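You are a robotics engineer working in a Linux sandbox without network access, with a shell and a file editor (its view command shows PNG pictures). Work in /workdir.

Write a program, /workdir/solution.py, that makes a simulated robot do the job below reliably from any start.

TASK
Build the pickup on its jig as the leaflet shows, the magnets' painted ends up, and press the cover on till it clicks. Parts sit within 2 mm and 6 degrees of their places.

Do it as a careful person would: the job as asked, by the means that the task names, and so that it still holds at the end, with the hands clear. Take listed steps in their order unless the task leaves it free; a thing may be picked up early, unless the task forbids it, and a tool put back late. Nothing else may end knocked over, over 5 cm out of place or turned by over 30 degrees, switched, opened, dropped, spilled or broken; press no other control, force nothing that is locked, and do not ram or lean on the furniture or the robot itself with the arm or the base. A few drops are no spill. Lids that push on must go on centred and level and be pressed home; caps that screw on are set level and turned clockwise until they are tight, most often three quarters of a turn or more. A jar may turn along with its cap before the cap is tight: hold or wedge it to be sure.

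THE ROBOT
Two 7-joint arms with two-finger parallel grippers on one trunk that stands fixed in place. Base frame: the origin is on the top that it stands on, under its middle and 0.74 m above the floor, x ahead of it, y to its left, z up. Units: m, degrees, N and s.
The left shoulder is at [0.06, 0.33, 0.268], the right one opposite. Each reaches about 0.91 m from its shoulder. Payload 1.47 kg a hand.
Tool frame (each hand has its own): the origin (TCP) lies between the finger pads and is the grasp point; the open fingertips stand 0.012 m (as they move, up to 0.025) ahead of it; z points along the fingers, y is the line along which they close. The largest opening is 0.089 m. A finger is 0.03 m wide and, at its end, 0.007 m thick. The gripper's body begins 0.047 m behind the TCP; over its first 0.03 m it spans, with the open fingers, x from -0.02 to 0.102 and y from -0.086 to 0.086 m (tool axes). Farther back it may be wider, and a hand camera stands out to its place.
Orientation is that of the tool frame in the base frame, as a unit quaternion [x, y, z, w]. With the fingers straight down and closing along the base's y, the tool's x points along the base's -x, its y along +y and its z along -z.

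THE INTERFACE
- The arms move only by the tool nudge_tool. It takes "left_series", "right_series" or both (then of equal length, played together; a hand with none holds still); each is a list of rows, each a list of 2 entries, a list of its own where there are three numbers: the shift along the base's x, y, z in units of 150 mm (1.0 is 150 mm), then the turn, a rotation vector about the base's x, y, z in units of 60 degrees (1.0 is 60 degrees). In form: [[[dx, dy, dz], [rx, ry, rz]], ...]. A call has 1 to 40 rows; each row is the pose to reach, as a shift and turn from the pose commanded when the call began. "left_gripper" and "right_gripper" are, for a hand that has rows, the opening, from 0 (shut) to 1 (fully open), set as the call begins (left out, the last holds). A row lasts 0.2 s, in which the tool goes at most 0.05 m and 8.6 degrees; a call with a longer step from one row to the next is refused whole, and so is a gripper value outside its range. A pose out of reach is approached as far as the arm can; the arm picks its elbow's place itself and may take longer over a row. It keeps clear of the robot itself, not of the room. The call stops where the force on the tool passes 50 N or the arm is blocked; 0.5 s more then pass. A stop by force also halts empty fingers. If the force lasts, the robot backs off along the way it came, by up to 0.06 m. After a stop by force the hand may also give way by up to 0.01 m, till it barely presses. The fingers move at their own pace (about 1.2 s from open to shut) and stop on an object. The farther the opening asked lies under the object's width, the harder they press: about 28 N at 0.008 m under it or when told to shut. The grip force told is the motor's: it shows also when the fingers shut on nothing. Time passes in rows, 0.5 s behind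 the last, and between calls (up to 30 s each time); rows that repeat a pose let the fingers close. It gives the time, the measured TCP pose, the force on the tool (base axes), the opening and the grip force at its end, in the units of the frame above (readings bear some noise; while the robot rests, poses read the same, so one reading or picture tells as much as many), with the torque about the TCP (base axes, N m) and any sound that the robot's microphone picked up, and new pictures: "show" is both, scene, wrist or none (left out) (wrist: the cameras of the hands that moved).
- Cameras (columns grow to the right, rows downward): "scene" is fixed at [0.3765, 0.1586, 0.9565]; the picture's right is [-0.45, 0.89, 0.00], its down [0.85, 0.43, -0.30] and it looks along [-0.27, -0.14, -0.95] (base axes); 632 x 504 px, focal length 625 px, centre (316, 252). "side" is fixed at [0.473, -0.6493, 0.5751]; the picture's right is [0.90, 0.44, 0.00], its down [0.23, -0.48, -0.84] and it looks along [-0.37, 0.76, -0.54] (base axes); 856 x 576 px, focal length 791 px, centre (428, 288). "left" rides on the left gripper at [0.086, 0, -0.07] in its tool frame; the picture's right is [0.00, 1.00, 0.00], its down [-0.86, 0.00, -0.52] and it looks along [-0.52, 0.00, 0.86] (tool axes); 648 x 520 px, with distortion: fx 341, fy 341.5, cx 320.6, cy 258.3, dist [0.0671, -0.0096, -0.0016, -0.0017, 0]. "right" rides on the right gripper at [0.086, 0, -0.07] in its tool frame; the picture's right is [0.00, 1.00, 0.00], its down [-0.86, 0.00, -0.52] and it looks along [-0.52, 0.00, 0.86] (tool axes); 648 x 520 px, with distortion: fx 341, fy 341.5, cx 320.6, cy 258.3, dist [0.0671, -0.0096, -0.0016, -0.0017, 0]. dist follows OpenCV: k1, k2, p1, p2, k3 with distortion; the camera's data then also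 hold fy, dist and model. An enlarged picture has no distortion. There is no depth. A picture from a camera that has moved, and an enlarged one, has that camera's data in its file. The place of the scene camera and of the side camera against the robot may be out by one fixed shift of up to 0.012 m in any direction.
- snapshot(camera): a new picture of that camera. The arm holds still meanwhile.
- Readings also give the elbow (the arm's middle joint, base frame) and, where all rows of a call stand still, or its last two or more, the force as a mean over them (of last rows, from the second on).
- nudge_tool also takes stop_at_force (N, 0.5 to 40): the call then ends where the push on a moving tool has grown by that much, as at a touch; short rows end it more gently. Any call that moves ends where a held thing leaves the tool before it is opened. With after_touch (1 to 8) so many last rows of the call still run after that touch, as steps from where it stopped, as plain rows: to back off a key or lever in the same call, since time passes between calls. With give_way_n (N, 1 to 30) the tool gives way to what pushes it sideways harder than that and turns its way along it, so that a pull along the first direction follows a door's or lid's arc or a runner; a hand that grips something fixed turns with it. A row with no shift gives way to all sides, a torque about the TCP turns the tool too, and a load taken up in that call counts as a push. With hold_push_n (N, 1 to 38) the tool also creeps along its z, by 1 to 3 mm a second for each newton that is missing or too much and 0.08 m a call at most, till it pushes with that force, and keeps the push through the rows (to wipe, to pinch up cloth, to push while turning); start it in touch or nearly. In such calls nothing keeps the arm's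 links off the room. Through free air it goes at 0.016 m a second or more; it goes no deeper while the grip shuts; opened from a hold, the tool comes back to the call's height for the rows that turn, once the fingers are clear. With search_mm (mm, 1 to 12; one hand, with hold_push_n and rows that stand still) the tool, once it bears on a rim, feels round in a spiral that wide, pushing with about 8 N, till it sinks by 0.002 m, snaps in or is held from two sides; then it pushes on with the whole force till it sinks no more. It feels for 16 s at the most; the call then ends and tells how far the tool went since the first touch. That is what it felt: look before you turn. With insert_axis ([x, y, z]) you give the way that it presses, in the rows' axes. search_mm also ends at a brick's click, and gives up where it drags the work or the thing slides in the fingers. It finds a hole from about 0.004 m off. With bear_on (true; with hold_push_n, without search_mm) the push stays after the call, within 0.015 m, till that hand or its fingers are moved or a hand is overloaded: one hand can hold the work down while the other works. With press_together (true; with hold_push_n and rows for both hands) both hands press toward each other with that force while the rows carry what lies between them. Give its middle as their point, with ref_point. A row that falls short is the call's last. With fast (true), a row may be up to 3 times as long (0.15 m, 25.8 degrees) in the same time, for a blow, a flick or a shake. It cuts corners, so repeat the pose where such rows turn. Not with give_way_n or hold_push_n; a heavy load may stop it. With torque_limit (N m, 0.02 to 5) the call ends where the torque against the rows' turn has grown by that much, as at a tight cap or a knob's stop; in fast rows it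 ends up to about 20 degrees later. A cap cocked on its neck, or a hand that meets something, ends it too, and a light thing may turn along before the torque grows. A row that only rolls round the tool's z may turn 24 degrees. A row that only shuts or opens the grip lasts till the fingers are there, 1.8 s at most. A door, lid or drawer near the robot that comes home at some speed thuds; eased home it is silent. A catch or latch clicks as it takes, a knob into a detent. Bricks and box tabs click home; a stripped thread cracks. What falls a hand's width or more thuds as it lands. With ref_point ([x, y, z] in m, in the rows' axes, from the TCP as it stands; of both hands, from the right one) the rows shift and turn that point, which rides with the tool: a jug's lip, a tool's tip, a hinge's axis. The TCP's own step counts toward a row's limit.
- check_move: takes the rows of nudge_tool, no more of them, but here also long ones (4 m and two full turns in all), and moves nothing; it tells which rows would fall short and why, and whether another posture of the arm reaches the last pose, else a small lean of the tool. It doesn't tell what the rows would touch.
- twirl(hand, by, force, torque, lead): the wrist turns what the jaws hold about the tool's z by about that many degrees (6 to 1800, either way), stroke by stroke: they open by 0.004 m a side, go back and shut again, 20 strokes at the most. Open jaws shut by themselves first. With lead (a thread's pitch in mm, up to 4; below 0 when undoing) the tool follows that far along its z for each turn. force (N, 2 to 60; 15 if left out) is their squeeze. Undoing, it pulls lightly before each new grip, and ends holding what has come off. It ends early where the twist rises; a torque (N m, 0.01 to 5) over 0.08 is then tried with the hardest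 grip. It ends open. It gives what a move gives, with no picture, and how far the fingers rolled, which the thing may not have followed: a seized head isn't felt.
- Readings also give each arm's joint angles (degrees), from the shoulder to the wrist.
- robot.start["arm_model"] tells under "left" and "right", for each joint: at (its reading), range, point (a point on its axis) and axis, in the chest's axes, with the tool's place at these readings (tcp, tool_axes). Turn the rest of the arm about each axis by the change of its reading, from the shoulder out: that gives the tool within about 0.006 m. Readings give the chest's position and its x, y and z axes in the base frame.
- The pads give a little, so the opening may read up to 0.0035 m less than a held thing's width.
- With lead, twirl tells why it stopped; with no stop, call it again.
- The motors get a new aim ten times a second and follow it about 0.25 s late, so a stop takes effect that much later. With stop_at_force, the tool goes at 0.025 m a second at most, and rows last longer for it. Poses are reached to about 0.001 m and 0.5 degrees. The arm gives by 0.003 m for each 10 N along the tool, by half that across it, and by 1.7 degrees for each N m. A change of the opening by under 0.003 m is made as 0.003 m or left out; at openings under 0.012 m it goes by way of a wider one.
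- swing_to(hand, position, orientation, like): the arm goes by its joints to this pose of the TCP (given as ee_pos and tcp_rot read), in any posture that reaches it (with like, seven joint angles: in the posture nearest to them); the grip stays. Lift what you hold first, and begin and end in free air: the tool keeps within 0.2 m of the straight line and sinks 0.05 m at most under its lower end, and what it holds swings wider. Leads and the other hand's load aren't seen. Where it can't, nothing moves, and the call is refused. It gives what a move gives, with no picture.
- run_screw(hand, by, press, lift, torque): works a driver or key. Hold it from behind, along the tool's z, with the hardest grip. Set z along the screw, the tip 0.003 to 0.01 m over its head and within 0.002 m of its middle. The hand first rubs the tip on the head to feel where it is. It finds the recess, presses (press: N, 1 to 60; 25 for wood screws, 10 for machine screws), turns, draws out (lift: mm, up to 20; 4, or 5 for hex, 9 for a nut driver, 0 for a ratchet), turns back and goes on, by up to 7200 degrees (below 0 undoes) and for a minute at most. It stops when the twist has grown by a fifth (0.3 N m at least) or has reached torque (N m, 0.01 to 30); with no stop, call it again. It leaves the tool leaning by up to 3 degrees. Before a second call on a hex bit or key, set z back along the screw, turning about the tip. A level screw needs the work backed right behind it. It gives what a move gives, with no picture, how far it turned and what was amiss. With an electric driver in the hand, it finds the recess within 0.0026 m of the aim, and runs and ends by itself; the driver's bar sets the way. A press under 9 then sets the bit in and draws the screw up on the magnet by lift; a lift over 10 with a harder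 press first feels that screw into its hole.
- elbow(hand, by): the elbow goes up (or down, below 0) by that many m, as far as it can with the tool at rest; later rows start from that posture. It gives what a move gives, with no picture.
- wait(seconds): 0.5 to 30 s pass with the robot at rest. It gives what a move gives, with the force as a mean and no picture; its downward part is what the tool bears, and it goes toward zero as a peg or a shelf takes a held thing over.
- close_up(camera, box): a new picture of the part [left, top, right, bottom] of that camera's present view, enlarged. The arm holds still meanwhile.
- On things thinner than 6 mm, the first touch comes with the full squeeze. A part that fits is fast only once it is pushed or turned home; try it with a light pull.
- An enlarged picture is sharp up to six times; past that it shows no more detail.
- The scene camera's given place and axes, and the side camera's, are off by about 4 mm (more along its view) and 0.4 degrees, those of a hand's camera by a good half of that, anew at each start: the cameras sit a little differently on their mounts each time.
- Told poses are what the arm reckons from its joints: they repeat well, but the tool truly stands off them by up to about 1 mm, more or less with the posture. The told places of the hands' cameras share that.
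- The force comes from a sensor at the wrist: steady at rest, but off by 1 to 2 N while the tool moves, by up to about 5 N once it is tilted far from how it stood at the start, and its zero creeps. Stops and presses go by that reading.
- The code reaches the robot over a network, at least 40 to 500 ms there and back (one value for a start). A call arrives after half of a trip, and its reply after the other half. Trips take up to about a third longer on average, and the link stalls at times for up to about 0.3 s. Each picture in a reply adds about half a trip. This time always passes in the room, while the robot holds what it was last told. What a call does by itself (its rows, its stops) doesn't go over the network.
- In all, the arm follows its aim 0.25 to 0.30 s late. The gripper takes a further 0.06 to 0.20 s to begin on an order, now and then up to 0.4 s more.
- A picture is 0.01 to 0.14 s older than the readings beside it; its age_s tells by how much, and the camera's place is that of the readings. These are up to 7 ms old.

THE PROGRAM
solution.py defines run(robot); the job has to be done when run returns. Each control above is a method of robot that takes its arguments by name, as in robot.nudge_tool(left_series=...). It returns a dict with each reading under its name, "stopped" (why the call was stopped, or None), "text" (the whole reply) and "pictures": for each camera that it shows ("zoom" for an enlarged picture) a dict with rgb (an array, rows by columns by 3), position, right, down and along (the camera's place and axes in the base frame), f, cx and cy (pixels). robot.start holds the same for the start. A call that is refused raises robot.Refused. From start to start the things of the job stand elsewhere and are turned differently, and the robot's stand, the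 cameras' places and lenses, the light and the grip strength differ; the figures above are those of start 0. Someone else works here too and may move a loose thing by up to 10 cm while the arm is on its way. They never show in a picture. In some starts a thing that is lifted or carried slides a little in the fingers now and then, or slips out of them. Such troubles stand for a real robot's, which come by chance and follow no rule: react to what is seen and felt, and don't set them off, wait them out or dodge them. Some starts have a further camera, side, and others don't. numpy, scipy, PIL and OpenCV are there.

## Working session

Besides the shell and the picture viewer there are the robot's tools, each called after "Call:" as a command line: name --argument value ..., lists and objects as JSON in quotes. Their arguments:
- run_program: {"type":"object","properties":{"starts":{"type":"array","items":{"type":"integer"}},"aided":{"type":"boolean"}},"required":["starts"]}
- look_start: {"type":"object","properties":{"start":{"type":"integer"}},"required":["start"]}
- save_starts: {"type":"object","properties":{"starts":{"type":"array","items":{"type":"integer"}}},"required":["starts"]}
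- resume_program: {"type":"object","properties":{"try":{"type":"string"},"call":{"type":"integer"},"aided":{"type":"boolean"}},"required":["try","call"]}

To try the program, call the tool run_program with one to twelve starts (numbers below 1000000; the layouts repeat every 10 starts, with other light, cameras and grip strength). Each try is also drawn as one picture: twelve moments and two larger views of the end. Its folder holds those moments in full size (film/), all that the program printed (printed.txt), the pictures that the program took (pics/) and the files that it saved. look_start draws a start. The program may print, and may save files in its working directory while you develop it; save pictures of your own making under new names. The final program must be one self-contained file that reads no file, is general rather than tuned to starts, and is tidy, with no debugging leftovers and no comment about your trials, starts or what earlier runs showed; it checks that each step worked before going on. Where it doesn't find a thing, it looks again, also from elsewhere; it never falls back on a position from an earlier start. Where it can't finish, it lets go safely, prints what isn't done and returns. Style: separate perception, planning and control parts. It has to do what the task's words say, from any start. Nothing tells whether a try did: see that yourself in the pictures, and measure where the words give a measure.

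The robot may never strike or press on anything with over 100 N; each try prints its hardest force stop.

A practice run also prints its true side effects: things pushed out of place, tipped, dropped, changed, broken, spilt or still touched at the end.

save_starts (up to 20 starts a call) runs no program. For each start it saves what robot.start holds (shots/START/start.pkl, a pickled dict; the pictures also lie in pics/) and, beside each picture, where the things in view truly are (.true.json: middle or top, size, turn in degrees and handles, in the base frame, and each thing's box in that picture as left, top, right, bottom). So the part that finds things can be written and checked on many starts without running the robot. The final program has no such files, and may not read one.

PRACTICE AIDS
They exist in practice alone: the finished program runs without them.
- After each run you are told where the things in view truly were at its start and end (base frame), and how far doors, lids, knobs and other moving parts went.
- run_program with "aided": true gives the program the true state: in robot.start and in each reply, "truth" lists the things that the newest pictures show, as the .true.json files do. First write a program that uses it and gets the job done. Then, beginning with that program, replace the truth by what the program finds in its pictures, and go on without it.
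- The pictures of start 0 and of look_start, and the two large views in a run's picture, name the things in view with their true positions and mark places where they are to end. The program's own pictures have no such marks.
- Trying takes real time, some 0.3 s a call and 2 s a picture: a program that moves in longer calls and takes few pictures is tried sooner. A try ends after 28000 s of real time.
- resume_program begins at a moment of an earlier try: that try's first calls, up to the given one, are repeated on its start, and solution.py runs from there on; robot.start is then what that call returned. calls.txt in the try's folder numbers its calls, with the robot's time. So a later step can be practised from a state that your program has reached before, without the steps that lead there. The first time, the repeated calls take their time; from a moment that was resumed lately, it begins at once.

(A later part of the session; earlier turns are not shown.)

```bash
cd /workdir && cat src/b_models.py
```

```text
# ======================================================================================
# Models: what the things look like and how they can be held
# ======================================================================================

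# Directions in log-colour space in which a thing differs from what lies round it.
ANY, BRIGHT, DARK = np.zeros(3), unit([1, 1, 1]), unit([-1, -1, -1])
BLUE, RED, WOOD = unit([-1, 0, 1]), unit([1, -1, 0]), unit([1, 0, -1])
COPPER = np.array([RED, BRIGHT])  # either, as it may catch the light


def edge_samples(points, tangents, left_faces, right_faces, tone):
    """Rows of (point, tangent, normals of the two faces that meet there, tone, other tone).

    A sample shows where just one of its faces looks at the camera.
    """
    return np.stack(np.broadcast_arrays(points, tangents, left_faces, right_faces, *np.broadcast_to(tone, (2, 3))), 1)


def rim(outline, z, tone, spacing, kind="top"):
    """Samples round an outline: the skyline of a 'top', the near side of a 'foot', or 'all' of it.

    'head' and 'heel' are the upper and the lower border of a band on a wall.
    """
    sides = np.roll(outline, -1, 0) - outline
    lengths = np.linalg.norm(sides, axis=1)
    ends, count = np.cumsum(lengths), int(lengths.sum() / spacing)
    way = (np.arange(count) + 0.5) * ends[-1] / count
    i = np.searchsorted(ends, way)
    points = outline[i] + sides[i] * (1 - (ends[i] - way) / lengths[i])[:, None]
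    tangents = np.c_[unit(sides[i]), np.zeros(count)]
    wall = np.cross(tangents, UP)
    faces = {"top": (UP, wall), "foot": (wall, -UP), "all": (UP, -UP), "head": (0 * wall, wall), "heel": (wall, 0 * wall)}[kind]
    return edge_samples(np.c_[points, np.full(count, z)], tangents, *faces, tone)


def flanks(outline, heights, tone):
    """Samples on the upright edges of a prism."""
    walls = np.c_[wall_normals(outline), np.zeros(len(outline))]
    return np.vstack([edge_samples(np.c_[outline, np.full(len(outline), z)], UP, np.roll(walls, 1, 0), walls, tone)
                      for z in heights])


def hole(radius, x, z, tone, spacing=1.2, kind="top"):
    return rim(circle(radius, x, corners=32)[::-1], z, tone, spacing, kind)


def moved_edges(edges, T):
    moved = edges.copy()
    moved[:, :4] = edges[:, :4] @ T[:3, :3].T
    moved[:, 0] += T[:3, 3]
    return moved


def tip_reach(opening):
    """How far the fingertips stand ahead of the TCP."""
    return np.sqrt(55.0 ** 2 - (opening / 2 - 9) ** 2) - 30


@dataclass(eq=False)
class Grasp:
    tool: np.ndarray  # the tool's pose in the thing's frame
    width: float  # between the fingers
    cost: float
    sink: float = 0.0  # how much deeper the fingertips may go, to touch what the thing lies on

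    @property
    def jaws(self):
        """The openings of the fingers while they hold the thing and while they go round it."""
        return self.width, self.width + (7 if self.width < 10 else 10)


def grasp(point, width, R, offset=0.0, inset=0.0, cost=0.0, sink=0.0):
    """The grasp that brings a point of the thing to a spot of the pads, offset from their middle, inset from their end."""
    return Grasp(rigid(point - R @ [offset, 0, tip_reach(width) - inset], R), width, cost, sink)


def leaning_cost(lean):
    return (0.8 if lean > 0 else 0.4) * abs(lean) + 0.08 * max(abs(lean) - 30, 0) ** 2


def bar_grasps(width, y, levels, aside, sink=0.0):
    """Grasps across a long part, at its middle or some way aside, with the fingertips at one of the levels."""
    return [grasp(np.array([x, y, level]), width, fingers_down(facing, lean), 9 * np.sign(lean),
                  cost=8 * rank + 1.5 * leaning_cost(lean) + 16 * (x != 0), sink=sink)
            for rank, level in enumerate(levels) for x in (0, -aside, aside)
            for facing in (0, 180) for lean in (0, -12, 12, -24, 24, -36, -45)]


def end_grasps(length, level):
    """Grasps on a long part from end to end."""
    return [grasp(UP * level, length, fingers_down(facing, lean), 9 * np.sign(lean), cost=60 + 1.5 * leaning_cost(lean))
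            for facing in (90, -90) for lean in (0, -12, 12, -24, 24, -36)]


def righting_grasps(length):
    """Grasps from end to end, for turning a long part upright that lies on its side."""
    return [grasp(np.array([0, depth, 4.2]), length, axes_from((0, 1, 0), UP), -15, cost=20 - 4 * depth) for depth in (5, 3)]


def shifting_grasps(thickness, y):
    """Grasps from above on a long part that lies on its side, which only serve to move it."""
    return [grasp(np.array([0, y, thickness / 2]), thickness, axes_from((0, 1, 0), (facing, 0, 0)) @ spin("y", -lean),
                  11 * np.sign(lean), cost=120 + leaning_cost(lean)) for facing in (1, -1) for lean in (0, -15, 15, -30)]


def overturning_grasps(width):
    """Grasps across a long part near an end, for turning it upright when it lies on its top."""
    return [grasp(np.array([end * x, 0, z]), width, axes_from(UP, (end, 0, 0)) @ spin("y", -lean), -15, cost=24 - lean)
            for end in (1, -1) for x, z, lean in ((12, 0.5, 24), (14, 3.5, 17))]


def pin_grasps(width, top):
    """Grasps on the top of a standing pin."""
    upright = [(7, 0, offset, cost) for offset, cost in ((0, 0), (-8, 5), (8, 5), (-12, 14), (12, 14))]
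    leaning = [(depth, lean, offset * np.sign(lean), cost + leaning_cost(lean)) for lean in (-15, 15, -27, 27, -40, -50)
               for depth, offset, cost in ((7, 11, 5), (7, 14, 22), (6, 3, 18), (4, 12, 45), (6, -5, 28), (5.5, -11, 40))]
    return [grasp(UP * (top - depth), width, fingers_down(0, lean), offset, cost=cost)
            for depth, lean, offset, cost in upright + leaning]


def lying_grasps(width, top):
    """Grasps on a pin that lies with its x axis down: across its top end, or in ways that only serve to move it."""
    down, depth = fingers_down(0, -90), 2.6
    ways = [(width, turn, 30) for turn in (0, 180)] + [(top, turn + skew, 40 + abs(skew)) for turn in (90, -90) for skew in (0, -10, 10, -20, 20)]
    spots = [(0, offset) for offset in (0, -8, 8, -13, 13)]
    spots += [(lean, 15 * np.sign(lean) - depth * np.sin(np.radians(lean))) for lean in (-15, 15, -28, 28, -42, 42)]
    return [grasp(UP * (top - 3.5), width, down, -11.5, depth, sink=5)] + [
        grasp(UP * top / 2, span, down @ spin("z", turn) @ spin("y", -lean), offset, depth * np.cos(np.radians(lean)),
              cost + abs(offset) + leaning_cost(lean), 5) for span, turn, cost in ways for lean, offset in spots]


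@dataclass(eq=False)
class Shape:
    """A kind of thing. Its frame has x along its length, z up and its origin in its foot."""
    name: str
    tone: np.ndarray
    level: float  # the height of its plainest edges
    solids: list
    edges: np.ndarray
    turns: tuple = (0,)  # turns about z that leave it looking the same
    grasps: list = field(default_factory=list)
    lying_grasps: list = field(default_factory=list)
    proof: float = 0.55  # the support that tells it from look-alikes
    toppled: dict = field(default_factory=dict)  # the turns about x in which it can lie, with the edges that show then

    @property
    def height(self):
        return max(solid.high for solid in self.solids)


@dataclass(eq=False)
class Thing:
    shape: Shape
    pose: np.ndarray
    support: float = 1.0  # the share of its edges in sight that the pictures bore out
    sight: float = 1.0  # the share of its edges that were in sight

    @property
    def merit(self):
        return self.support * np.sqrt(self.sight)

    @property
    def solids(self):
        return [solid.placed(self.pose) for solid in self.shape.solids]

    @property
    def edges(self):
        return moved_edges(self.shape.toppled[self.roll] if self.roll else self.shape.edges, self.pose)

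    @property
    def blinds(self):
        """The solids that hide its own edges; one sees into a thing that lies on its top."""
        return [] if self.roll == 180 else self.solids

    @property
    def roll(self):
        """The turn about x of the way of resting that is nearest to its pose."""
        return max((0, *self.shape.toppled), key=lambda roll: spin("x", roll)[2] @ self.pose[2, :3])

    @property
    def middle(self):
        return carried(self.pose, UP * self.shape.height / 2)

    @property
    def cap(self):
        return carried(self.pose, UP * self.shape.level)

    @property
    def tilt(self):
        return angle_between(self.pose[:3, 2], UP)

    @property
    def lies(self):
        return self.tilt > 45

    @property
    def corners(self):
        return np.vstack([solid.corners for solid in self.solids])

    @property
    def way_out(self):
        """The shift that takes fingers that are round it clear of it."""
        return 34 * UP if self.lies else 22 * self.pose[:3, 2]

    def grasps(self):
        """Yields (tool pose, grasp) for all ways of taking it."""
        if self.lies:
            yield from ((self.pose @ g.tool, g) for g in self.shape.lying_grasps)
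        else:
            yield from ((self.pose @ flat(0, 0, 0, turn) @ g.tool, g) for g in self.shape.grasps for turn in self.shape.turns)


PIN_X, PIN_TOP, POLE_X, POLE_RADIUS = 39.0, 38.0, (np.arange(6) - 2.5) * 10.45, 3.1
PEDESTAL_TOP, PLATE_THICKNESS, BOBBIN_HEIGHT, COVER_SEAT = 27.4, 1.6, 15.0, 31.3
FLANGE = np.array([[20, -19], [44, -5], [44, 5], [36, 11], [-36, 11], [-44, 5], [-44, -5], [-20, -19]], float)


def jig_shape():
    base, pedestal = rectangle(130, 80), rectangle(87.6, 16.5, y=-1.5)
    solids = [Solid(base, 0, 17.8), Solid(pedestal, 17.8, PEDESTAL_TOP)]
    edges = [rim(base, 17.6, BLUE, 4), rim(base, 0, BLUE, 4, "foot"), rim(rectangle(128.4, 79.6), 17.6, BRIGHT, 4, "foot"),
             rim(pedestal, PEDESTAL_TOP, ANY, 3), rim(pedestal, PEDESTAL_TOP - 0.2, BRIGHT, 3, "foot")]
    for s in (-1, 1):
        post, pin = circle(2, 17 * s, 14.6), circle(1.5, PIN_X * s)
        solids += [Solid(post, 17.8, 30.8), Solid(pin, PEDESTAL_TOP, PIN_TOP - 2)]
        edges += [rim(circle(1.55, 17 * s, 14.6), 30.6, WOOD, 0.6), flanks(post, np.linspace(21, 30, 8), WOOD),
                  flanks(pin, np.linspace(31, 35, 4), ANY)]
    return Shape("jig", BLUE, 17.6, solids, np.vstack(edges))


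def plate_shape():
    top = PLATE_THICKNESS
    edges = [rim(FLANGE, top, COPPER, 1.5), rim(FLANGE, 0, COPPER, 1.5, "foot")]
    edges += [hole(1.9, PIN_X * s, top, COPPER, 0.8) for s in (-1, 1)]
    # Where it lies flat on something, only the corners of leaning fingers get hold of its edges.
    flush = [grasp(np.array([x, -4, 1.2]), 30.0, fingers_down(facing, lean), 15 * np.sign(lean), cost=50 + abs(x) + leaning_cost(lean), sink=5)
             for x in (0, -13, 13) for facing in (0, 180) for lean in (-18, 18, -32)]
    return Shape("base plate", COPPER, top, [Solid(FLANGE, 0, top)], np.vstack(edges),
                 grasps=bar_grasps(30.0, -4, [-1.5], 7, sink=0.6) + flush, proof=0.8)


def bobbin_shape():
    top = rounded(67, 16, 7.99)
    edges = [rim(FLANGE, 2, DARK, 1.5), rim(FLANGE, 0, DARK, 1.5, "foot"), rim(top, BOBBIN_HEIGHT, DARK, 2.5)]
    edges += [hole(3.3, x, BOBBIN_HEIGHT, BRIGHT, kind="all") for x in POLE_X]
    edges += [hole(1.9, PIN_X * s, 2, ANY, 0.8) for s in (-1, 1)]
    coil = rounded(63, 13.5, 6.7)
    side = np.vstack([rim(coil, 13.25, RED, 3, "head"), rim(coil, 1.75, RED, 3, "heel"), flanks(coil, np.arange(3.5, 12), RED),
                      rim(FLANGE, 2, DARK, 2.5), rim(FLANGE, 0, DARK, 2, "foot"), rim(top, BOBBIN_HEIGHT, DARK, 2.5)])
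    return Shape("bobbin", DARK, 2.0, [Solid(FLANGE, 0, 2), Solid(coil, 2, 13), Solid(top, 13, BOBBIN_HEIGHT)], np.vstack(edges),
                 grasps=bar_grasps(16.0, 0, [7, 10], 14) + end_grasps(67.0, 10.5),
                 lying_grasps=righting_grasps(67.0) + shifting_grasps(2.0, -11), toppled={-103: side})


def cover_shape():
    body = rounded(71.5, 20, 8)
    ears = np.array([[42.5, -4], [44, -2.5], [44, 2.5], [42.5, 4], [35, 5], [-35, 5], [-42.5, 4], [-44, 2.5],
                     [-44, -2.5], [-42.5, -4], [-35, -5], [35, -5]], float)
    skyline = [rim(body, 13.3, BRIGHT, 2), rim(body, 0, BRIGHT, 2.5, "foot")]
    edges = skyline + [rim(ears, 1.5, BRIGHT, 1.2)]
    edges += [hole(3.45, x, 14, BRIGHT, 0.8) for x in POLE_X] + [hole(1.9, PIN_X * s, 1.5, BRIGHT, 0.8) for s in (-1, 1)]
    tips = np.vstack([rim(ears, 1.5, BRIGHT, 0.8), rim(ears, 0, BRIGHT, 0.8, "foot")])
    skyline += [tips[np.abs(tips[:, 0, 0]) > 37], flanks(body, np.arange(2, 13), BRIGHT)]
    inside = [hole(3.45, x, 13.3, BRIGHT, 1.5, "all") for x in POLE_X] + [rim(rounded(68.7, 17.2, 6.6)[::-1], 0, BRIGHT, 1.5, "foot")]
    inside += [hole(1.9, PIN_X * s, 0, BRIGHT, 1.0, "foot") for s in (-1, 1)]
    return Shape("cover", BRIGHT, 14.0, [Solid(body, 0, 14), Solid(ears, 0, 1.5)], np.vstack(edges), (0, 180),
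                 bar_grasps(19.7, 0, [6, 9.7], 14) + end_grasps(71.3, 8.5),
                 righting_grasps(71.3) + overturning_grasps(19.7) + shifting_grasps(14.0, -3),
                 0.75, {-90: np.vstack(skyline), 180: np.vstack(skyline + inside)})


def magnet_shape(name, tone, length):
    body, cap = circle(POLE_RADIUS, corners=32), circle(POLE_RADIUS + 0.05, corners=32)
    edges = [rim(body, length - 0.45, tone, 0.6), rim(cap, length - 3.25, tone, 0.6, "foot"),
             flanks(cap, np.linspace(length - 3.0, length - 0.8, 5), tone),
             flanks(body, np.arange(1, length - 4, 1.0), ANY), rim(body, 0.2, ANY, 0.9, "foot")]
    return Shape(name, tone, length - 1.4, [Solid(circle(POLE_RADIUS, corners=12), 0, length)], np.vstack(edges),
                 tuple(range(0, 360, 15)), pin_grasps(6.3, length), lying_grasps(6.3, length))


def slab_shape(name, length, width, height, holes=(), grasps=()):
    outline = rounded(length, width, 4)
    edges = [rim(outline, height - 0.5, WOOD, 3), rim(outline, 0, WOOD, 3, "foot")]
    edges += [hole(3.6, x, height, BRIGHT, 2) for x in holes]
    return Shape(name, WOOD, height, [Solid(outline, 0, height)], np.vstack(edges), (0, 180), list(grasps))


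JIG, PLATE, BOBBIN, COVER = jig_shape(), plate_shape(), bobbin_shape(), cover_shape()
RED_MAGNET, BLUE_MAGNET = magnet_shape("red magnet", RED, 22.0), magnet_shape("blue magnet", BLUE, 19.0)
MAGNETS = (RED_MAGNET, BLUE_MAGNET)
RACK_HOLES, RACK_FLOOR = (np.arange(6) - 2.5) * 24, 10.0
RACK = slab_shape("rack", 160, 50, 17, RACK_HOLES, bar_grasps(50.0, 0, [7], 60))
BOARD = slab_shape("board", 120, 190, 9)


def touches(shape):
    """Ways of pressing on the middle of a part with the fingertips; on the cover they straddle the magnets."""
    opening = 10.0 if shape is COVER else 0.0
    turns, sides = (shape.turns, (0, -4, 4)) if shape in MAGNETS else ((0, 180), (0,))
    return [grasp(UP * shape.height + side * level_direction(turn + 90), opening, fingers_down(turn, lean), 15 * np.sign(lean),
                  cost=abs(side) + 30 * (lean != 0) + leaning_cost(lean))
            for turn in turns for side in sides for lean in (0, -12, 12, -24, 24, -36)]


def leaflet_shape():
    """The leaflet leans back, towards +y, from its foot line."""
    back = rigid(R=spin("x", 54))
    face = rectangle(420, 328, y=164)
    stand = Solid(np.array([[0, 0], [200, 0], [193, 265]], float), -212, 212, rigid(R=spin("z", 90) @ spin("x", 90)))
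    edges = moved_edges(rim(face, 0, BRIGHT, 5, "all"), back)
    return Shape("leaflet", BRIGHT, 2.0, [stand], edges[edges[:, 0, 2] < 120])


LEAFLET = leaflet_shape()


def finger_shape(opening):
    """The two fingers in the tool frame, with the lines that bound them as the hand's camera sees them."""
    w, tip = opening / 2, tip_reach(opening)
    lines = [((16, 7, -14), (16, 7, -4)), ((14.8, 6.4, -1.2), (14.8, 2.7, -1.2)), ((11, 0, -2.3), (-11, 0, -2.3)),
             ((-13.8, 0, -6), (-13.8, 0, -30)), ((8.5, 13.8, -28), (8.5, 13.8, -13)), ((7, 13.1, -10.8), (7, 9.5, -10.8))]
    solids, edges = [], []
    for s in (-1, 1):
        solids += [Solid(rectangle(31, 7, y=s * (w + 3.5)), tip - 46, tip),
                   Solid(rectangle(17, 7, y=s * (w + 10.5)), tip - 46, tip - 9),
                   Solid(rectangle(40, 40, y=s * (w + 24)), tip - 90, tip - 36)]
        for line in lines:
            start, end = ((np.array(line) + [0, w, tip]) * [1, s, 1])[::-s]
            edges.append(edge_samples(np.linspace(start, end, 12), unit(end - start), UP, -UP, DARK))
    return Shape("fingers", DARK, tip, solids, np.vstack(edges))


@dataclass(eq=False)
class Step:
    """A part and its seat in the jig's frame. Lifts are heights of the part above its seat."""
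    name: str
    shape: Shape
    seat: np.ndarray
    mouth: float  # the lift at which it meets what it goes on or into
    caught: float  # under this lift it is surely on or in
    aim: float  # the lift down to which the hand takes it


BOBBIN_SEAT = PEDESTAL_TOP + PLATE_THICKNESS
POLES = [(2, RED_MAGNET), (3, RED_MAGNET), (1, BLUE_MAGNET), (4, BLUE_MAGNET), (0, BLUE_MAGNET), (5, BLUE_MAGNET)]
STEPS = [Step("base plate", PLATE, flat(0, 0, PEDESTAL_TOP, 0), PIN_TOP - PEDESTAL_TOP, 7.0, -0.5),
         Step("bobbin", BOBBIN, flat(0, 0, BOBBIN_SEAT, 0), PIN_TOP - BOBBIN_SEAT, 4.0, -0.5),
         *[Step(f"{shape.name} in hole {i + 1}", shape, flat(POLE_X[i], 0, BOBBIN_SEAT, 0), BOBBIN_HEIGHT, 10.5, 7.0)
           for i, shape in POLES],
         Step("cover", COVER, flat(0, 0, COVER_SEAT, 0), BOBBIN_SEAT + RED_MAGNET.height - COVER_SEAT, 4.0, 0.0)]


@cache
def assembly_shape(count, unproven):
    """The jig with the parts of the first so many steps on it; so many more may be there and hide them."""
    solids = JIG.solids + [solid.placed(step.seat) for step in STEPS[:count + unproven] for solid in step.shape.solids]
    edges = [JIG.edges] + [moved_edges(step.shape.edges, step.seat) for step in STEPS[:count]]
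    return replace(JIG, solids=solids, edges=np.vstack(edges))
```

```bash
cd /workdir && cat src/f_control.py src/c_see3.py
```

```text
# ======================================================================================
# Control: the arms and their cameras
# ======================================================================================

def series(hand, rows):
    """Rows of shifts and rotation vectors as the robot takes them."""
    return {hand + "_series": (np.array(rows) / np.repeat([150, 60], 3)).reshape(-1, 2, 3).tolist()}


class Hands:
    """The two arms, driven by poses. Keeps the latest readings and the poses last commanded."""

    FULL_OPENING = 88.9

    def __init__(self, robot):
        self.robot, self.readings = robot, dict(robot.start)
        self.aims = {hand: self.tool(hand) for hand in HANDS}
        self.clicks = 0

    def call(self, control, **arguments):
        try:
            reply = getattr(self.robot, control)(**arguments)
        except self.robot.Refused as refusal:
            raise Refusal(f"the robot refused a move: {refusal}") from refusal
        self.readings.update(reply)
        self.clicks += any(line.startswith("heard") and ("snap" in line or "click" in line) for line in reply["text"].splitlines())
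        return reply

    def tool(self, hand):
        R = Rotation.from_quat(self.readings[hand + "_tcp_rot"]).as_matrix()
        return rigid(1000 * np.array(self.readings[hand + "_ee_pos"]), R)

    def posture(self, hand):
        return np.array(self.readings[hand + "_joint angles"], float)

    def postures(self):
        return {hand: self.posture(hand) for hand in HANDS}

    def opening(self, hand):
        return 1000 * self.readings[hand + "_grip_width"]

    def rows(self, hand, poses, step):
        """The rows that lead straight from pose to pose in steps of some millimetres at most."""
        rows = [np.zeros(6)]
        for start, pose in zip([self.aims[hand], *poses], poses):
            way = gap(start, pose)
            count = int(np.ceil(max(np.linalg.norm(way[:3]) / step, np.linalg.norm(way[3:]) / 6.5, 1)))
            rows += list(np.linspace(rows[-1], gap(self.aims[hand], pose), min(count, 40) + 1)[1:])
        return rows[1:]

    def nudge(self, hand, pose, step, opening=None, via=(), **feel):
        """Plays the rows of a move to a pose; feel holds nudge_tool's arguments for touching and pushing."""
        arguments = series(hand, self.rows(hand, [*via, pose], step))
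        if opening is not None:
            arguments[hand + "_gripper"] = min(opening / self.FULL_OPENING, 1.0)
        reply = self.call("nudge_tool", **arguments, **feel)
        arrived = not reply["stopped"] and np.linalg.norm(gap(pose, self.tool(hand))[:3]) < 3
        self.aims[hand] = pose if arrived else self.tool(hand)
        return reply

    def move(self, hand, pose, opening=None, step=25.0):
        """Moves straight through free air."""
        for _ in range(2):
            reply = self.nudge(hand, pose, step, opening)
            if reply["stopped"]:
                raise Trouble(reply["stopped"])
            if self.aims[hand] is pose:
                return
        raise Trouble(f"the {hand} hand fell short of its pose")

    def can_follow(self, hand, way):
        """Whether the robot finds all of a way in reach."""
        rows = [gap(self.aims[hand], pose) for pose in way[::-(len(way) // 40 + 1)][::-1]]
        return "short" not in self.call("check_move", **series(hand, rows))["text"]

    def glide(self, hand, way):
        """Follows a way of closely spaced poses through free air."""
        for first in range(0, len(way), 26):
            *via, pose = way[first:first + 26]
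            reply = self.nudge(hand, pose, 24.0, via=via)
            if self.aims[hand] is not pose:
                raise Trouble(reply["stopped"] or f"the {hand} hand fell short on its way")

    def set_opening(self, hand, opening):
        self.nudge(hand, self.aims[hand], 1.0, opening)

    def feel_towards(self, hand, pose, force):
        """Moves slowly to a pose, or till the push has grown by a force."""
        start = self.aims[hand]
        reply = self.nudge(hand, pose, 2.0, stop_at_force=force)
        if "row's line" in (reply["stopped"] or ""):
            way = unit(gap(start, pose)[:3])
            self.aims[hand] = shifted(start, way * (gap(start, self.tool(hand))[:3] @ way))
        return reply

    def feel_for_hole(self, hand, force, width):
        """Presses down and feels round in a spiral till the held thing sinks in."""
        self.nudge(hand, self.aims[hand], 1.0, hold_push_n=force, search_mm=width, insert_axis=[0, 0, -1])
        self.aims[hand] = self.tool(hand)

    def sweep(self, hand, shift, force):
        """Moves slowly sideways while the fingertips bear lightly on what is under them."""
        self.nudge(hand, shifted(self.aims[hand], shift), 1.0, hold_push_n=force)
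        self.aims[hand] = self.tool(hand)

    def line_up(self, hand, pose, shifts, point=np.eye(4)):
        """Nears a pose by way of some shifts from it, trimming off how far a point of the tool stays beside its way.

        Gives the pose to command in order to reach the one wanted.
        """
        aim = pose @ point
        for shift in shifts:
            self.move(hand, shifted(aim, shift) @ inverse(point), step=12.0)
            error = gap(self.tool(hand) @ point, shifted(pose @ point, shift))
            error[:3] -= unit(shift) * (unit(shift) @ error[:3])
            trim = twist(0.7 * error)
            aim = rigid(aim[:3, 3] + trim[:3, 3], trim[:3, :3] @ aim[:3, :3])
        return aim @ inverse(point)

    def swing(self, hand, pose, posture):
        """Goes by the joints to a pose."""
        reply = self.call("swing_to", hand=hand, position=(pose[:3, 3] / 1000).tolist(), like=posture.tolist(),
                          orientation=Rotation.from_matrix(pose[:3, :3]).as_quat().tolist())
        self.aims[hand] = self.tool(hand) if reply["stopped"] else pose
        if reply["stopped"]:
            raise Trouble(reply["stopped"])


class Eyes:
    """The cameras on the hands."""

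    def __init__(self, hands):
        self.hands = hands
        self.lenses = hands.robot.start["pictures"]
        self.mounts = {hand: inverse(hands.tool(hand)) @ camera_pose(self.lenses[hand]) for hand in HANDS}
        self.trued = set()

    def box(self, hand, points):
        """The part of a hand camera's picture that frames some points."""
        lens = self.lenses[hand]
        size = np.array(lens["rgb"].shape[1::-1])
        p = carried(inverse(self.hands.tool(hand) @ self.mounts[hand]), points)
        pixels = np.clip([lens["cx"], lens["cy"]] + lens["f"] * p[:, :2] / np.maximum(p[:, 2:], 1), 0, size)
        half = size / 2 * max((np.ptp(pixels, axis=0) / size).max(), 1 / 6)
        middle = np.clip((pixels.min(0) + pixels.max(0)) / 2, half, size - half)
        return [int(round(v)) for v in np.r_[middle - half, middle + half]]

    def view(self, hand, points):
        """An enlarged view of some points."""
        picture = self.hands.call("close_up", camera=hand, box=self.box(hand, points))["pictures"]["zoom"]
        tool = self.hands.tool(hand)
        fingers = Thing(finger_shape(self.hands.opening(hand)), tool)
        return View(picture, tool @ self.mounts[hand], fingers.solids + TRUNK)

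    def view_round(self, hand, centre, radius):
        return self.view(hand, centre + np.c_[circle(radius), np.zeros(16)])

    def true_up(self, hand):
        """Measures, once, how a camera sits on its empty hand."""
        if hand not in self.trued:
            self.hands.set_opening(hand, 40)
            tool = self.hands.tool(hand)
            view = self.view(hand, carried(tool, [(18, -42, 28), (18, 42, 28), (-16, -42, -12), (-16, 42, -12)]))
            view.blinds = []
            mount = true_mount(view, tool, self.hands.opening(hand))
            if mount is not None:
                self.mounts[hand] = mount
                self.trued.add(hand)


# ======================================================================================
# Perception: what is known to be on the table
# ======================================================================================

class Bench:
    """The things that stand or lie about, and the steps that are built on the jig."""

    def __init__(self):
        self.things, self.built = [], []
        self.rays = {shape: [] for shape in MAGNETS}  # the latest lines of sight to dots of each paint

    def all(self, *shapes):
        return [thing for thing in self.things if thing.shape in shapes]

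    def one(self, shape):
        return best_of(self.all(shape))

    def knows(self, *shapes):
        return all(any(thing.support > 0 for thing in self.all(shape)) for shape in shapes)

    def swap(self, old, new):
        self.things = [thing for thing in self.things if thing not in old] + new

    def seated(self, step):
        return Thing(step.shape, self.one(JIG).pose @ step.seat)

    def assembly(self):
        return [self.seated(step) for step in self.built] if self.all(JIG) else []

    def clear_lift(self, step):
        """The lift above its seat at which a part is well clear of the assembly."""
        return max(thing.corners[:, 2].max() for thing in self.all(JIG) + self.assembly()) + 7 - step.seat[2, 3]

    def solids(self, *without):
        return solids_of(thing for thing in self.things + self.assembly() if thing not in without)

    def ground(self):
        """The things on which a loose part may rest."""
        return self.all(*FIXTURES) + [part for part in self.assembly() if part.shape not in MAGNETS]

    def solids_near(self, thing):
        return [solid for solid in self.solids(thing) if solid.distance(thing.middle) < 80]

    def wanted(self):
        """The shapes of the parts that are still to be built, one for each."""
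        return [step.shape for step in STEPS if step not in self.built]

    def locate(self, shape, view):
        """Looks all over a view for a fixture or a larger part. The jig keeps its front once that is known."""
        if shape in PARTS:
            return self.at_rest(find_part(shape, view), [view])
        return find_fixture(shape, view, heading(self.one(JIG).pose[:3, 0]) if shape is JIG and self.built else None)

    def at_rest(self, thing, views):
        return settled(thing, views, self.ground()) if thing.roll else thing

    def is_real(self, thing, view):
        """Whether a thing shows well in a view, is no picture on the leaflet, and is near the work if it has fallen over."""
        printed = any(solid.hides(view.at_height(thing.middle, 0)[None], view.eye)[0] for solid in solids_of(self.all(LEAFLET)))
        near = not thing.lies or (thing.roll and any(solid.distance(thing.middle) < 130 for solid in solids_of(self.ground())))
        return thing.support > thing.shape.proof and thing.merit > 0.58 and near and not printed

    def search(self, shapes, view):
        """Looks for the fixtures, or for those of the larger parts that are still to be built."""
        for shape in shapes:
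            found = self.locate(shape, view) if shape in FIXTURES or shape in self.wanted() else None
            if found and self.is_real(found, view):
                self.swap(self.all(shape), [max(self.all(shape) + [found], key=lambda thing: thing.merit - 0.1 * thing.lies)])

    def review(self, view):
        """Brings the things that a view shows up to date."""
        for thing in self.all(*FIXTURES) + self.all(*PARTS):
            if view.frames(thing.corners).mean() > 0.3:
                found = refit(thing, view, self.solids_near(thing), 0.0 if thing.shape in FIXTURES else None)
                found = self.at_rest(found, [view])
                if found.support < thing.shape.proof + 0.05 or not self.is_real(found, view):
                    found = best_of([found, self.locate(thing.shape, view)])
                if self.is_real(found, view):
                    self.swap([thing], [grounded(found, view, self.ground())])
        sought = MAGNETS if self.wanted() != [COVER] else ()
        found = [magnet for shape in sought for magnet in self.magnets(shape, self.spots(shape, view), [view]) if magnet.support > 0.3]
        stale = [magnet for magnet in self.all(*MAGNETS) if self.should_show(magnet, view)
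                 or any(np.linalg.norm(magnet.cap - new.cap) < 10 for new in found if new.shape is magnet.shape)]
        self.swap(stale, found)

    def spots(self, shape, view):
        """The dots of a magnet's paint in a view, but for those that are printed or belong to the pickup."""
        blinds = solids_of(self.all(LEAFLET) + [part for part in self.assembly() if part.shape in MAGNETS])
        return [spot for spot in cap_spots(shape, view)
                if not any(solid.hides(view.at_height(spot, 0)[None], view.eye, 3.0)[0] for solid in blinds)]

    def magnets(self, shape, spots, views):
        found = [find_magnet(shape, spot, views, self.ground(), self.rays[shape]) for spot in spots]
        self.rays[shape] = (self.rays[shape] + [(views[0].eye, spot) for spot in spots])[-14:]
        return list(filter(None, found))

    def should_show(self, magnet, view):
        around = magnet.cap + np.c_[circle(12, corners=8), np.zeros(8)]
        return view.shows(around, self.solids_near(magnet)).all()

    def measure(self, thing, views):
        """A thing as a close view and some wider ones show it; None if they don't."""
        if thing.shape in MAGNETS:
            spots = [spot for spot in self.spots(thing.shape, views[0])
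                     if np.linalg.norm(views[0].at_height(spot, thing.cap[2]) - thing.cap) < 8]
            found = best_of(self.magnets(thing.shape, spots, views))
        else:
            found = self.at_rest(fit(thing, views, LOOSE, 2.0), views)
            if found.tilt < 3.5:
                level = Thing(thing.shape, flat(*found.pose[:3, 3], heading(found.pose[:3, 0])))
                found = grounded(fit(level, views, (1, 1, 1, 0.01, 0.01, 1), 1.0), views[0], self.ground())
            if Match(found, views[:1], 0.6).support(found.pose) < 0.25:
                return None
        return found if found and found.support > 0.45 else None

    def candidates(self, step):
        """The things that may serve for a step. One that was left on the jig goes first, as it is in the way."""
        things, base = self.all(step.shape), self.one(JIG).solids[0]
        return [thing for thing in things if base.distance((*thing.middle[:2], 0)) <= 0] or things

    def room_for(self, step, fixed):
        """The rack and a free shift that takes it away from a step's part right beside it, or (None, None)."""
        for rack, part in itertools.product(self.all(RACK), self.candidates(step)):
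            beside = [thing for thing in self.things if rack.solids[0].distance((*thing.middle[:2], 0)) > 0]
            shift = -32 * np.sign(carried(inverse(rack.pose), part.middle)[1]) * rack.pose[:3, 1]
            moved = rack.solids[0].placed(rigid(shift))
            if (part in beside and rack.solids[0].distance(part.corners).min() < 20
                    and all(moved.distance(thing.corners).min() > 20 for thing in beside)
                    and all(moved.distance(solid.corners).min() > 5 for solid in fixed)):
                return rack, shift
        return None, None

    def nearest(self, shape, point, within):
        near = [thing for thing in self.all(shape) if np.linalg.norm(thing.middle - point) < within]
        return min(near, key=lambda thing: np.linalg.norm(thing.middle - point), default=None)

    def sight_assembly(self, view, held, surely):
        """The jig's pose as a near view shows it, with that view's own errors; None if the jig is not there.

        held: the next part, unless it is set in; surely: whether the jig is known well enough to be only trimmed.
        """
        jig, others = self.one(JIG), held.solids if held else []
        whole = Thing(assembly_shape(len(self.built), 0 if held else 1), jig.pose)
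        found = fit(whole, [view], (1.5, 1.5, 1.5, 0.1, 0.1, 0.5), 1.5, others)
        if found.sight > 0.15 and (found.support < 0.6 or not surely):
            found = max(found, refit(whole, view, others, 0.0), key=lambda thing: thing.support + 0.03 * (thing is found))
        if found.sight > 0.15 and found.support < 0.55:
            anew = refit(replace(whole, pose=find_fixture(JIG, view, heading(jig.pose[:3, 0])).pose), view, others, 0.0)
            found = max(found, anew, key=lambda thing: thing.support + 0.1 * (thing is found))
        if found.support < 0.4:
            self.swap([jig], [replace(jig, support=jig.support * (found.sight < 0.3))])
            return jig.pose if self.knows(JIG) else None
        pose = self.by_bobbin(found.pose, view, others) if self.wanted()[0] in MAGNETS else found.pose
        top = carried(pose, UP * PIN_TOP)
        x, y, _ = view.at_height(top, PIN_TOP)
        self.swap([jig], [Thing(JIG, flat(x, y, 0, heading(pose[:3, 0])), found.support, found.sight)])
        return pose

    def by_bobbin(self, jig_pose, view, others):
        """The jig's pose, trimmed to suit the bobbin, which has some play on its pins."""
        magnets = solids_of(Thing(step.shape, jig_pose @ step.seat) for step in self.built if step.shape in MAGNETS)
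        bobbin = fit(Thing(BOBBIN, jig_pose @ STEPS[1].seat), [view], (0.5, 0.5, 0.5, 0.1, 0.1, 0.5), 1.0, others + magnets)
        return bobbin.pose @ inverse(STEPS[1].seat) if bobbin.support > 0.6 else jig_pose

    def lift_of(self, step, view, jig_pose):
        """How far a part stands above its seat; None if the view doesn't show it there."""
        seat = jig_pose @ step.seat
        others = solids_of(Thing(built.shape, jig_pose @ built.seat) for built in self.built
                           if step.shape is not COVER or built.shape in MAGNETS)
        found = max((fit(Thing(step.shape, raised(seat, lift)), [view], (0.3, 0.3, 3, 2, 2, 0.5), 1.2, others)
                     for lift in np.arange(0, step.caught + 2, 2.0)), key=lambda part: part.support - 0.01 * abs(gap(seat, part.pose)[2]))
        return float(gap(seat, found.pose)[2]) if found.support > 0.5 else None
```

```bash
cd /workdir && cat src/a_geometry.py | sed -n 1,175p; cat src/c_see2.py
```

```text
"""Builds a single-coil pickup on its jig: base plate, bobbin, six pole magnets, cover.

Lengths are in millimetres and angles in degrees; poses are 4 x 4 matrices in the base frame.
The parts of this file: geometry, models of the things, perception, planning, control, the job.
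"""
import contextlib
import heapq
import itertools
from dataclasses import dataclass, field, replace
from functools import cache

import cv2
import numpy as np
from scipy.spatial.transform import Rotation

HANDS = ("left", "right")
UP = np.array([0.0, 0.0, 1.0])


class Trouble(Exception):
    """A step did not work out; the job may look again and try once more."""


class Impasse(Exception):
    """The job cannot go on."""


class Refusal(Trouble):
    """The robot would not make a move, or no way was found for it."""


# ======================================================================================
# Geometry
# ======================================================================================

def unit(v):
    v = np.asarray(v, float)
    return v / np.maximum(np.linalg.norm(v, axis=-1, keepdims=True), 1e-12)


def spin(axis, degrees):
    """Rotation matrices about the x, y or z axis, for one angle or an array of them."""
    a = np.radians(degrees)
    k = "xyz".index(axis)
    i, j = (k + 1) % 3, (k + 2) % 3
    R = np.zeros(np.shape(a) + (3, 3))
    R[..., k, k] = 1.0
    R[..., i, i] = R[..., j, j] = np.cos(a)
    R[..., j, i] = np.sin(a)
    R[..., i, j] = -np.sin(a)
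    return R


def rigid(position=(0, 0, 0), R=None):
    T = np.eye(4)
    T[:3, 3] = position
    if R is not None:
        T[:3, :3] = R
    return T


def flat(x, y, z, yaw):
    return rigid((x, y, z), spin("z", yaw))


def inverse(T):
    return rigid(-T[:3, :3].T @ T[:3, 3], T[:3, :3].T)


def carried(T, points):
    return np.asarray(points, float) @ T[:3, :3].T + T[:3, 3]


def shifted(T, shift):
    return rigid(T[:3, 3] + shift, T[:3, :3])


def raised(T, height):
    return shifted(T, UP * height)


def twist(v):
    """The pose for six numbers: a shift and a rotation vector."""
    return rigid(v[:3], Rotation.from_rotvec(v[3:], degrees=True).as_matrix())


def untwist(T):
    return np.r_[T[:3, 3], Rotation.from_matrix(T[:3, :3]).as_rotvec(degrees=True)]


def gap(A, B):
    """Shift and rotation vector, in base axes, that take pose A to pose B."""
    return np.r_[B[:3, 3] - A[:3, 3], untwist(rigid(R=B[:3, :3] @ A[:3, :3].T))[3:]]


def angle_between(a, b):
    return float(np.degrees(np.arccos(np.clip(unit(a) @ unit(b), -1, 1))))


def heading(v):
    return float(np.degrees(np.arctan2(v[1], v[0])))


def level_direction(degrees):
    return spin("z", degrees)[:, 0]


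def wrapped(degrees):
    return (degrees + 180.0) % 360.0 - 180.0


def axes_from(z, x_hint):
    """Rotation with that z axis and its x axis as near to the hint as can be."""
    z = unit(z)
    y = unit(np.cross(z, x_hint))
    return np.column_stack([np.cross(y, z), y, z])


def fingers_down(yaw, lean=0.0):
    """Tool rotation with the camera towards yaw; a positive lean takes the wrist that way too."""
    return axes_from(-UP, level_direction(yaw)) @ spin("y", -lean)


def rectangle(length, width, x=0.0, y=0.0):
    return np.array([[-1, -1], [1, -1], [1, 1], [-1, 1]]) * [length / 2, width / 2] + [x, y]


def circle(radius, x=0.0, y=0.0, corners=16):
    return radius * spin("z", np.arange(corners) * 360 / corners)[:, :2, 0] + [x, y]


def rounded(length, width, radius):
    """Outline of a rectangle with round corners."""
    arcs = [centre + radius * spin("z", start + np.linspace(4, 86, 5))[:, :2, 0]
            for centre, start in zip(rectangle(length - 2 * radius, width - 2 * radius), (180, 270, 0, 90))]
    return np.vstack(arcs)


def wall_normals(outline):
    sides = np.roll(outline, -1, 0) - outline
    return unit(sides[:, ::-1] * [1, -1])


class Solid:
    """A convex prism: an anticlockwise outline, from one height to another in a frame of its own."""

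    def __init__(self, outline, low, high, pose=np.eye(4)):
        self.outline, self.low, self.high, self.pose = outline, low, high, pose
        self.normals = wall_normals(outline)
        self.offsets = (self.normals * outline).sum(1)

    @property
    def top(self):
        return self.pose[2, 3] + self.high

    @property
    def corners(self):
        return carried(self.pose, [(x, y, z) for x, y in self.outline for z in (self.low, self.high)])

    def placed(self, T):
        return Solid(self.outline, self.low, self.high, T @ self.pose)

    def distance(self, points):
        p = carried(inverse(self.pose), points)
        aside = (p[..., :2] @ self.normals.T - self.offsets).max(-1)
        above = np.maximum(p[..., 2] - self.high, self.low - p[..., 2])
        return np.hypot(np.maximum(aside, 0), np.maximum(above, 0)) + np.minimum(np.maximum(aside, above), 0)

    def hides(self, points, eye, grown=-0.3):
        """Which points have this solid between themselves and the eye."""
        planes = np.vstack([np.c_[self.normals, np.zeros(len(self.normals))], UP, -UP]) @ self.pose[:3, :3].T
        room = np.r_[self.offsets, self.high, -self.low] + grown - (points - self.pose[:3, 3]) @ planes.T
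        rate = (eye - points) @ planes.T
        crossing = room / np.where(np.abs(rate) < 1e-9, 1e-9, rate)
        return np.where(rate < 0, crossing, 0).max(-1) < np.where(rate >= 0, crossing, 1).min(-1)


# ======================================================================================
# Perception: finding the things of the job
# ======================================================================================

FIXTURES, PARTS = (JIG, RACK, BOARD), (PLATE, BOBBIN, COVER)
LEVEL, LOOSE = (5, 5, 2, 0.15, 0.15, 3), (4, 4, 5, 10, 5, 4)
PROPPED = (-40, -20, 0, 20, 40)  # turns about its length in which a part may rest on an edge of something
STANDING, LEANING, LYING = (2, 2, 0.01, 0.01, 0.01, 0.01), (0.5, 0.5, 0.01, 4, 4, 0.01), (0.01, 2, 2, 1, 0.01, 0.01)
RARITY = {STANDING: 0.0, LEANING: 0.08, LYING: 0.14}
CAP_TONES = {RED_MAGNET: np.array([1, -1.5, 0.5]), BLUE_MAGNET: np.array([-1, 0, 1])}


def best_of(things):
    return max(things, key=lambda thing: thing.merit, default=None)


def solids_of(things):
    return [solid for thing in things for solid in thing.solids]


def true_mount(view, tool, opening):
    """The camera's pose on its hand, from how it sees the fingers; None if they are not plain to see."""
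    shape = finger_shape(opening)
    fingers = best_of(fit(Thing(shape, tool @ rigid(shift)), [view], (3, 3, 4, 0.25, 0.25, 0.25), 2.5)
                      for shift in itertools.product((0, -3.5, 3.5), repeat=3))
    return inverse(fingers.pose) @ view.pose if fingers.support > 0.8 else None


def find_fixture(shape, view, yaw=None):
    """A large thing that stands level on the table, turned anyhow or to about a yaw."""
    yaws = np.arange(0, 180, 3.0) if yaw is None else yaw + np.arange(-42, 43, 1.5)
    poses = guesses(shape, shape.tone, Plan(view, shape.level, 2.5), yaws, 3)
    poses += [pose @ flat(0, 0, 0, 180) for pose in poses if shape is JIG and yaw is None]
    return best_of(fit(Thing(shape, pose), [view], LEVEL, 4.0) for pose in poses)


def find_leaflet(view, jig_pose):
    """The leaflet, which stands behind the jig and faces about the same way."""
    yaws = heading(jig_pose[:3, 0]) + np.arange(-42, 43, 1.5)
    poses = guesses(LEAFLET, LEAFLET.tone, Plan(view, LEAFLET.level, 2.5), yaws, 60)
    behind = [pose for pose in poses if carried(inverse(jig_pose), pose[:3, 3])[1] > 120]
    return best_of(fit(Thing(LEAFLET, pose), [view], LEVEL, 4.0) for pose in behind[:6])


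def find_part(shape, view, floor=10.0):
    """The plate, the bobbin or the cover, lying level, propped up or on its side."""
    plan, yaws = Plan(view, floor + shape.level, 1.6), np.arange(0, 360 / len(shape.turns), 5.0)
    poses = [pose for tone in np.atleast_2d(shape.tone) for pose in guesses(shape, tone, plan, yaws, 3)]
    poses += [pose @ rigid((0, -8, 0), spin("z", 180)) for pose in poses if len(shape.turns) == 1]
    best = best_of(fit(Thing(shape, pose), [view], LOOSE, 3.0) for pose in poses)
    if best.support > 0.85:
        return best
    poses = [pose for tone in np.atleast_2d(shape.tone) if best.support > 0.3
             for pose in tumbled(best, tone, view, PROPPED, (-18, -8, 0, 8, 18), 8)]
    for roll, edges in shape.toppled.items():
        tone = edges[0, 4]
        bar = replace(shape, edges=rim(rectangle(66, 20 if roll == 180 else 13), shape.level, tone, 2))
        poses += [pose for place in [best.pose] + guesses(bar, tone, plan, yaws[:36], 3)
                  for pose in tumbled(Thing(shape, place), tone, view, [roll], (-8, 0, 8), 2)]
    other = best_of([best] + [fit(Thing(shape, pose), [view], LOOSE, 2.0) for pose in poses])
    return best_of([other, fit(other, [view], LOOSE, 2.0)])


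def refit(thing, view, others=(), height=None):
    """A thing that is known to within a few millimetres, as a new view shows it; level if its height is given."""
    pose, spread = thing.pose, LOOSE
    if height is not None:
        pose, spread = flat(*pose[:2, 3], height, heading(pose[:3, 0])), LEVEL
    best = fit(Thing(thing.shape, pose), [view], spread, 3.0, others)
    for shifts in ([(x, y, 0) for x in (-4, 0, 4) for y in (-3.5, 3.5)], [(x, 0, 0) for x in (-7, -3.5, 3.5, 7)]):
        best = best_of([best] + [fit(Thing(thing.shape, pose @ rigid(shift)), [view], spread, 3.0, others) for shift in shifts])
        pose = pose @ rigid((0, carried(inverse(pose), best.pose[:3, 3])[1], 0))
    return best


def cap_spots(shape, view):
    """Points on the lines of sight along which a dot of a magnet's paint stands out from all round it."""
    plan = Plan(view, shape.level, 0.8)
    paint = cv2.GaussianBlur(plan.image @ CAP_TONES[shape].astype(np.float32), (0, 0), 1.0 / plan.cell)
    span = np.arange(-10, 11) * plan.cell
    ring = np.abs(np.hypot(span[:, None], span) - 6.3) < 0.6 * plan.cell
    contrast = (paint - cv2.dilate(paint, ring.astype(np.uint8))) * cv2.erode(plan.seen, np.ones((11, 11)))
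    return [plan.points[(np.linalg.norm(plan.points - plan.points[top], axis=2) < 6) & (paint > paint[top] - contrast[top] / 2)].mean(0)
            for top in peaks(contrast, 6 / plan.cell, 12) if contrast[top] > 0.36]


def floor_under(point, ground):
    """The height at which a thing would rest there, on the table or on one of some level things."""
    return max([solid.top for solid in solids_of(ground) if solid.distance((*point[:2], solid.top - 0.8)) < 0], default=0.0)


def slid(pose, point, eye, height):
    """A pose, moved along the line of sight till a point that rides with it is at a height.

    A picture tells a thing's direction much better than its distance.
    """
    return shifted(pose, (point - eye) * (height - point[2]) / (point - eye)[2])


def grounded(thing, view, ground):
    """A fixture set on the table, or a part lifted out of what it lies on."""
    floor = 0.0 if thing.shape in FIXTURES else min(floor_under(corner, ground) for corner in thing.corners)
    lift = floor - (thing.pose[2, 3] if thing.shape in FIXTURES else thing.corners[:, 2].min())
    if lift < 0 and thing.shape not in FIXTURES:
        return thing
    return replace(thing, pose=slid(thing.pose, thing.cap, view.eye, thing.cap[2] + lift))


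def settled(part, views, ground):
    """A part that has fallen over, set to rest on what is under it, unless the views show it to be propped up."""
    shape, level = part.shape, flat(0, 0, 0, heading(part.pose[:3, 0]))
    rest = level @ rigid(R=spin("x", part.roll))
    upright, resting = np.abs(rest[2, :3]) > 0.6, part
    for reach in (2.5, 1.2):
        resting = Thing(shape, rigid(resting.middle - rest[:3, 2] * shape.height / 2, rest[:3, :3]))
        lift = floor_under(resting.middle, ground) - resting.corners[:, 2].min()
        resting.pose = slid(resting.pose, resting.middle, views[0].eye, resting.middle[2] + lift)
        resting = fit(resting, views, np.r_[np.where(upright, 0.01, 3), np.where(upright, 3, 0.01)], reach)
        rest = resting.pose
    return resting if resting.support > part.support - 0.08 else part


def gleam(magnet, view):
    """How plainly, from 0 to 1, a view shows the streak of light that runs along a magnet's bare steel."""
    points = carried(magnet.pose, np.outer(np.arange(1.5, magnet.shape.height - 5), UP))
    across = unit(np.cross(magnet.pose[:3, 2], view.eye - magnet.middle))
    profile = view.colours(view.project(points[:, None] + np.outer(np.linspace(-3.6, 3.6, 25), across))).mean(2)
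    ridge = profile[:, 7:-7] - np.maximum(profile[:, :-14], profile[:, 14:])
    return float(np.tanh(ridge / 0.3).mean(0).max())


def sightings_of(point, rays):
    """How many of some lines of sight, each an eye and a spot, pass through a point."""
    misses = [np.linalg.norm(np.cross(point - eye, unit(spot - eye))) / (1.5 + 0.004 * np.linalg.norm(spot - eye)) for eye, spot in rays]
    return np.exp(-np.square(misses)).sum()


def magnet_guesses(shape, view, spot, ground):
    """Yields (pose, spread) for the ways a magnet could stand, lie or lean in the rack with its cap on a line of sight."""
    nearest = min(ground, key=lambda thing: thing.solids[0].distance(spot), default=None)
    along = (1, 0, 0) if nearest is None else nearest.pose[:3, 0]
    holes = [carried(rack.pose, (x, 0, RACK_FLOOR)) for rack in ground if rack.shape is RACK for x in RACK_HOLES]
    for floor in {0.0} | {solid.top for solid in solids_of(ground) if solid.distance(view.at_height(spot, solid.top)) < 40}:
        foot = view.at_height(spot, floor + shape.level) - shape.level * UP
        if floor_under(foot, ground) == floor and all(np.linalg.norm(foot - bottom) > 10 for bottom in holes):
            yield rigid(foot, axes_from(UP, along)), STANDING
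        cap = view.at_height(spot, floor + POLE_RADIUS)
        lying = max((Thing(shape, rigid(cap - shape.level * axis, axes_from(axis, -UP))) for axis in spin("z", range(0, 360, 2))[..., 0]),
                    key=lambda magnet: gleam(magnet, view))
        if floor_under(lying.middle, ground) == floor:
            yield lying.pose, LYING
    for bottom in holes:
        cap, pivot = view.at_height(spot, RACK_FLOOR + shape.level), bottom + 4 * UP
        if np.linalg.norm((cap - bottom)[:2]) < 2:
            yield rigid(cap - shape.level * UP, axes_from(UP, along)), STANDING
        if angle_between(cap - pivot, UP) < 22:
            yield rigid(pivot - 4 * unit(cap - pivot), axes_from(cap - pivot, along)), LEANING


def find_magnet(shape, spot, views, ground, rays=()):
    """The magnet whose cap the first view shows at a spot; all views and earlier lines of sight tell how it stands."""
    others = [solid for solid in solids_of(ground) if solid.distance(spot) < 40]

    def promise(guess):
        match = Match(Thing(shape, guess[0]), views, 0.8, others)
        return (match.support(guess[0]) + match.support(guess[0], 1.3)) / 2

    def likelihood(guess):
        magnet = Thing(shape, guess[0])
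        length = np.linalg.norm(np.cross(magnet.pose[:3, 2], unit(views[0].eye - magnet.middle)))
        streak = length * (gleam(magnet, views[0]) - 0.2)
        return promise(guess) - RARITY[guess[1]] + 0.5 * streak + 0.2 * sightings_of(magnet.cap, rays)

    fitted = [(fit(Thing(shape, pose), views, spread, 1.3, others).pose, spread)
              for pose, spread in magnet_guesses(shape, views[0], spot, ground)
              if not any(solid.hides(Thing(shape, pose).cap[None], views[0].eye, -3.0)[0] for solid in others)]
    best = max(fitted, key=likelihood, default=None)
    return best and replace(fit(Thing(shape, best[0]), views[:1], best[1], 0.6, others), support=promise(best))


def find_held(shape, tool, grip, view):
    """A part between the fingers, which may have slid or turned in the plane of their pads."""
    spread, pivot = (3, 0.5, 2, 2, 3, 0.7), shape.height - 4
    slips = [(0, 0, 0), (0, -3, 0), (0, -6, 0), (0, 0, -10), (0, 0, 10), (3, 0, 0), (-3, 0, 0)]
    if shape in MAGNETS:
        # It is too small to show its distance or its tilt towards the camera, so it is taken to slide along its axis.
        grip = rigid(grip[:3, 3], axes_from(grip[:3, 2], np.cross((0, 1, 0), grip[:3, 2])))
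        spread, slips = (0.01, 0.3, 3, 0.3, 0.5, 0.01), slips[:3]
    starts = [tool @ grip @ rigid((x, 0, z + pivot), spin("y", turn)) @ rigid(-UP * pivot) for x, z, turn in slips]
    found = [fit(Thing(shape, pose), [view], spread, 1.6, pivot=pivot) for pose in starts]
    return max(found, key=lambda part: part.support + 0.1 * (part is found[0]))
```

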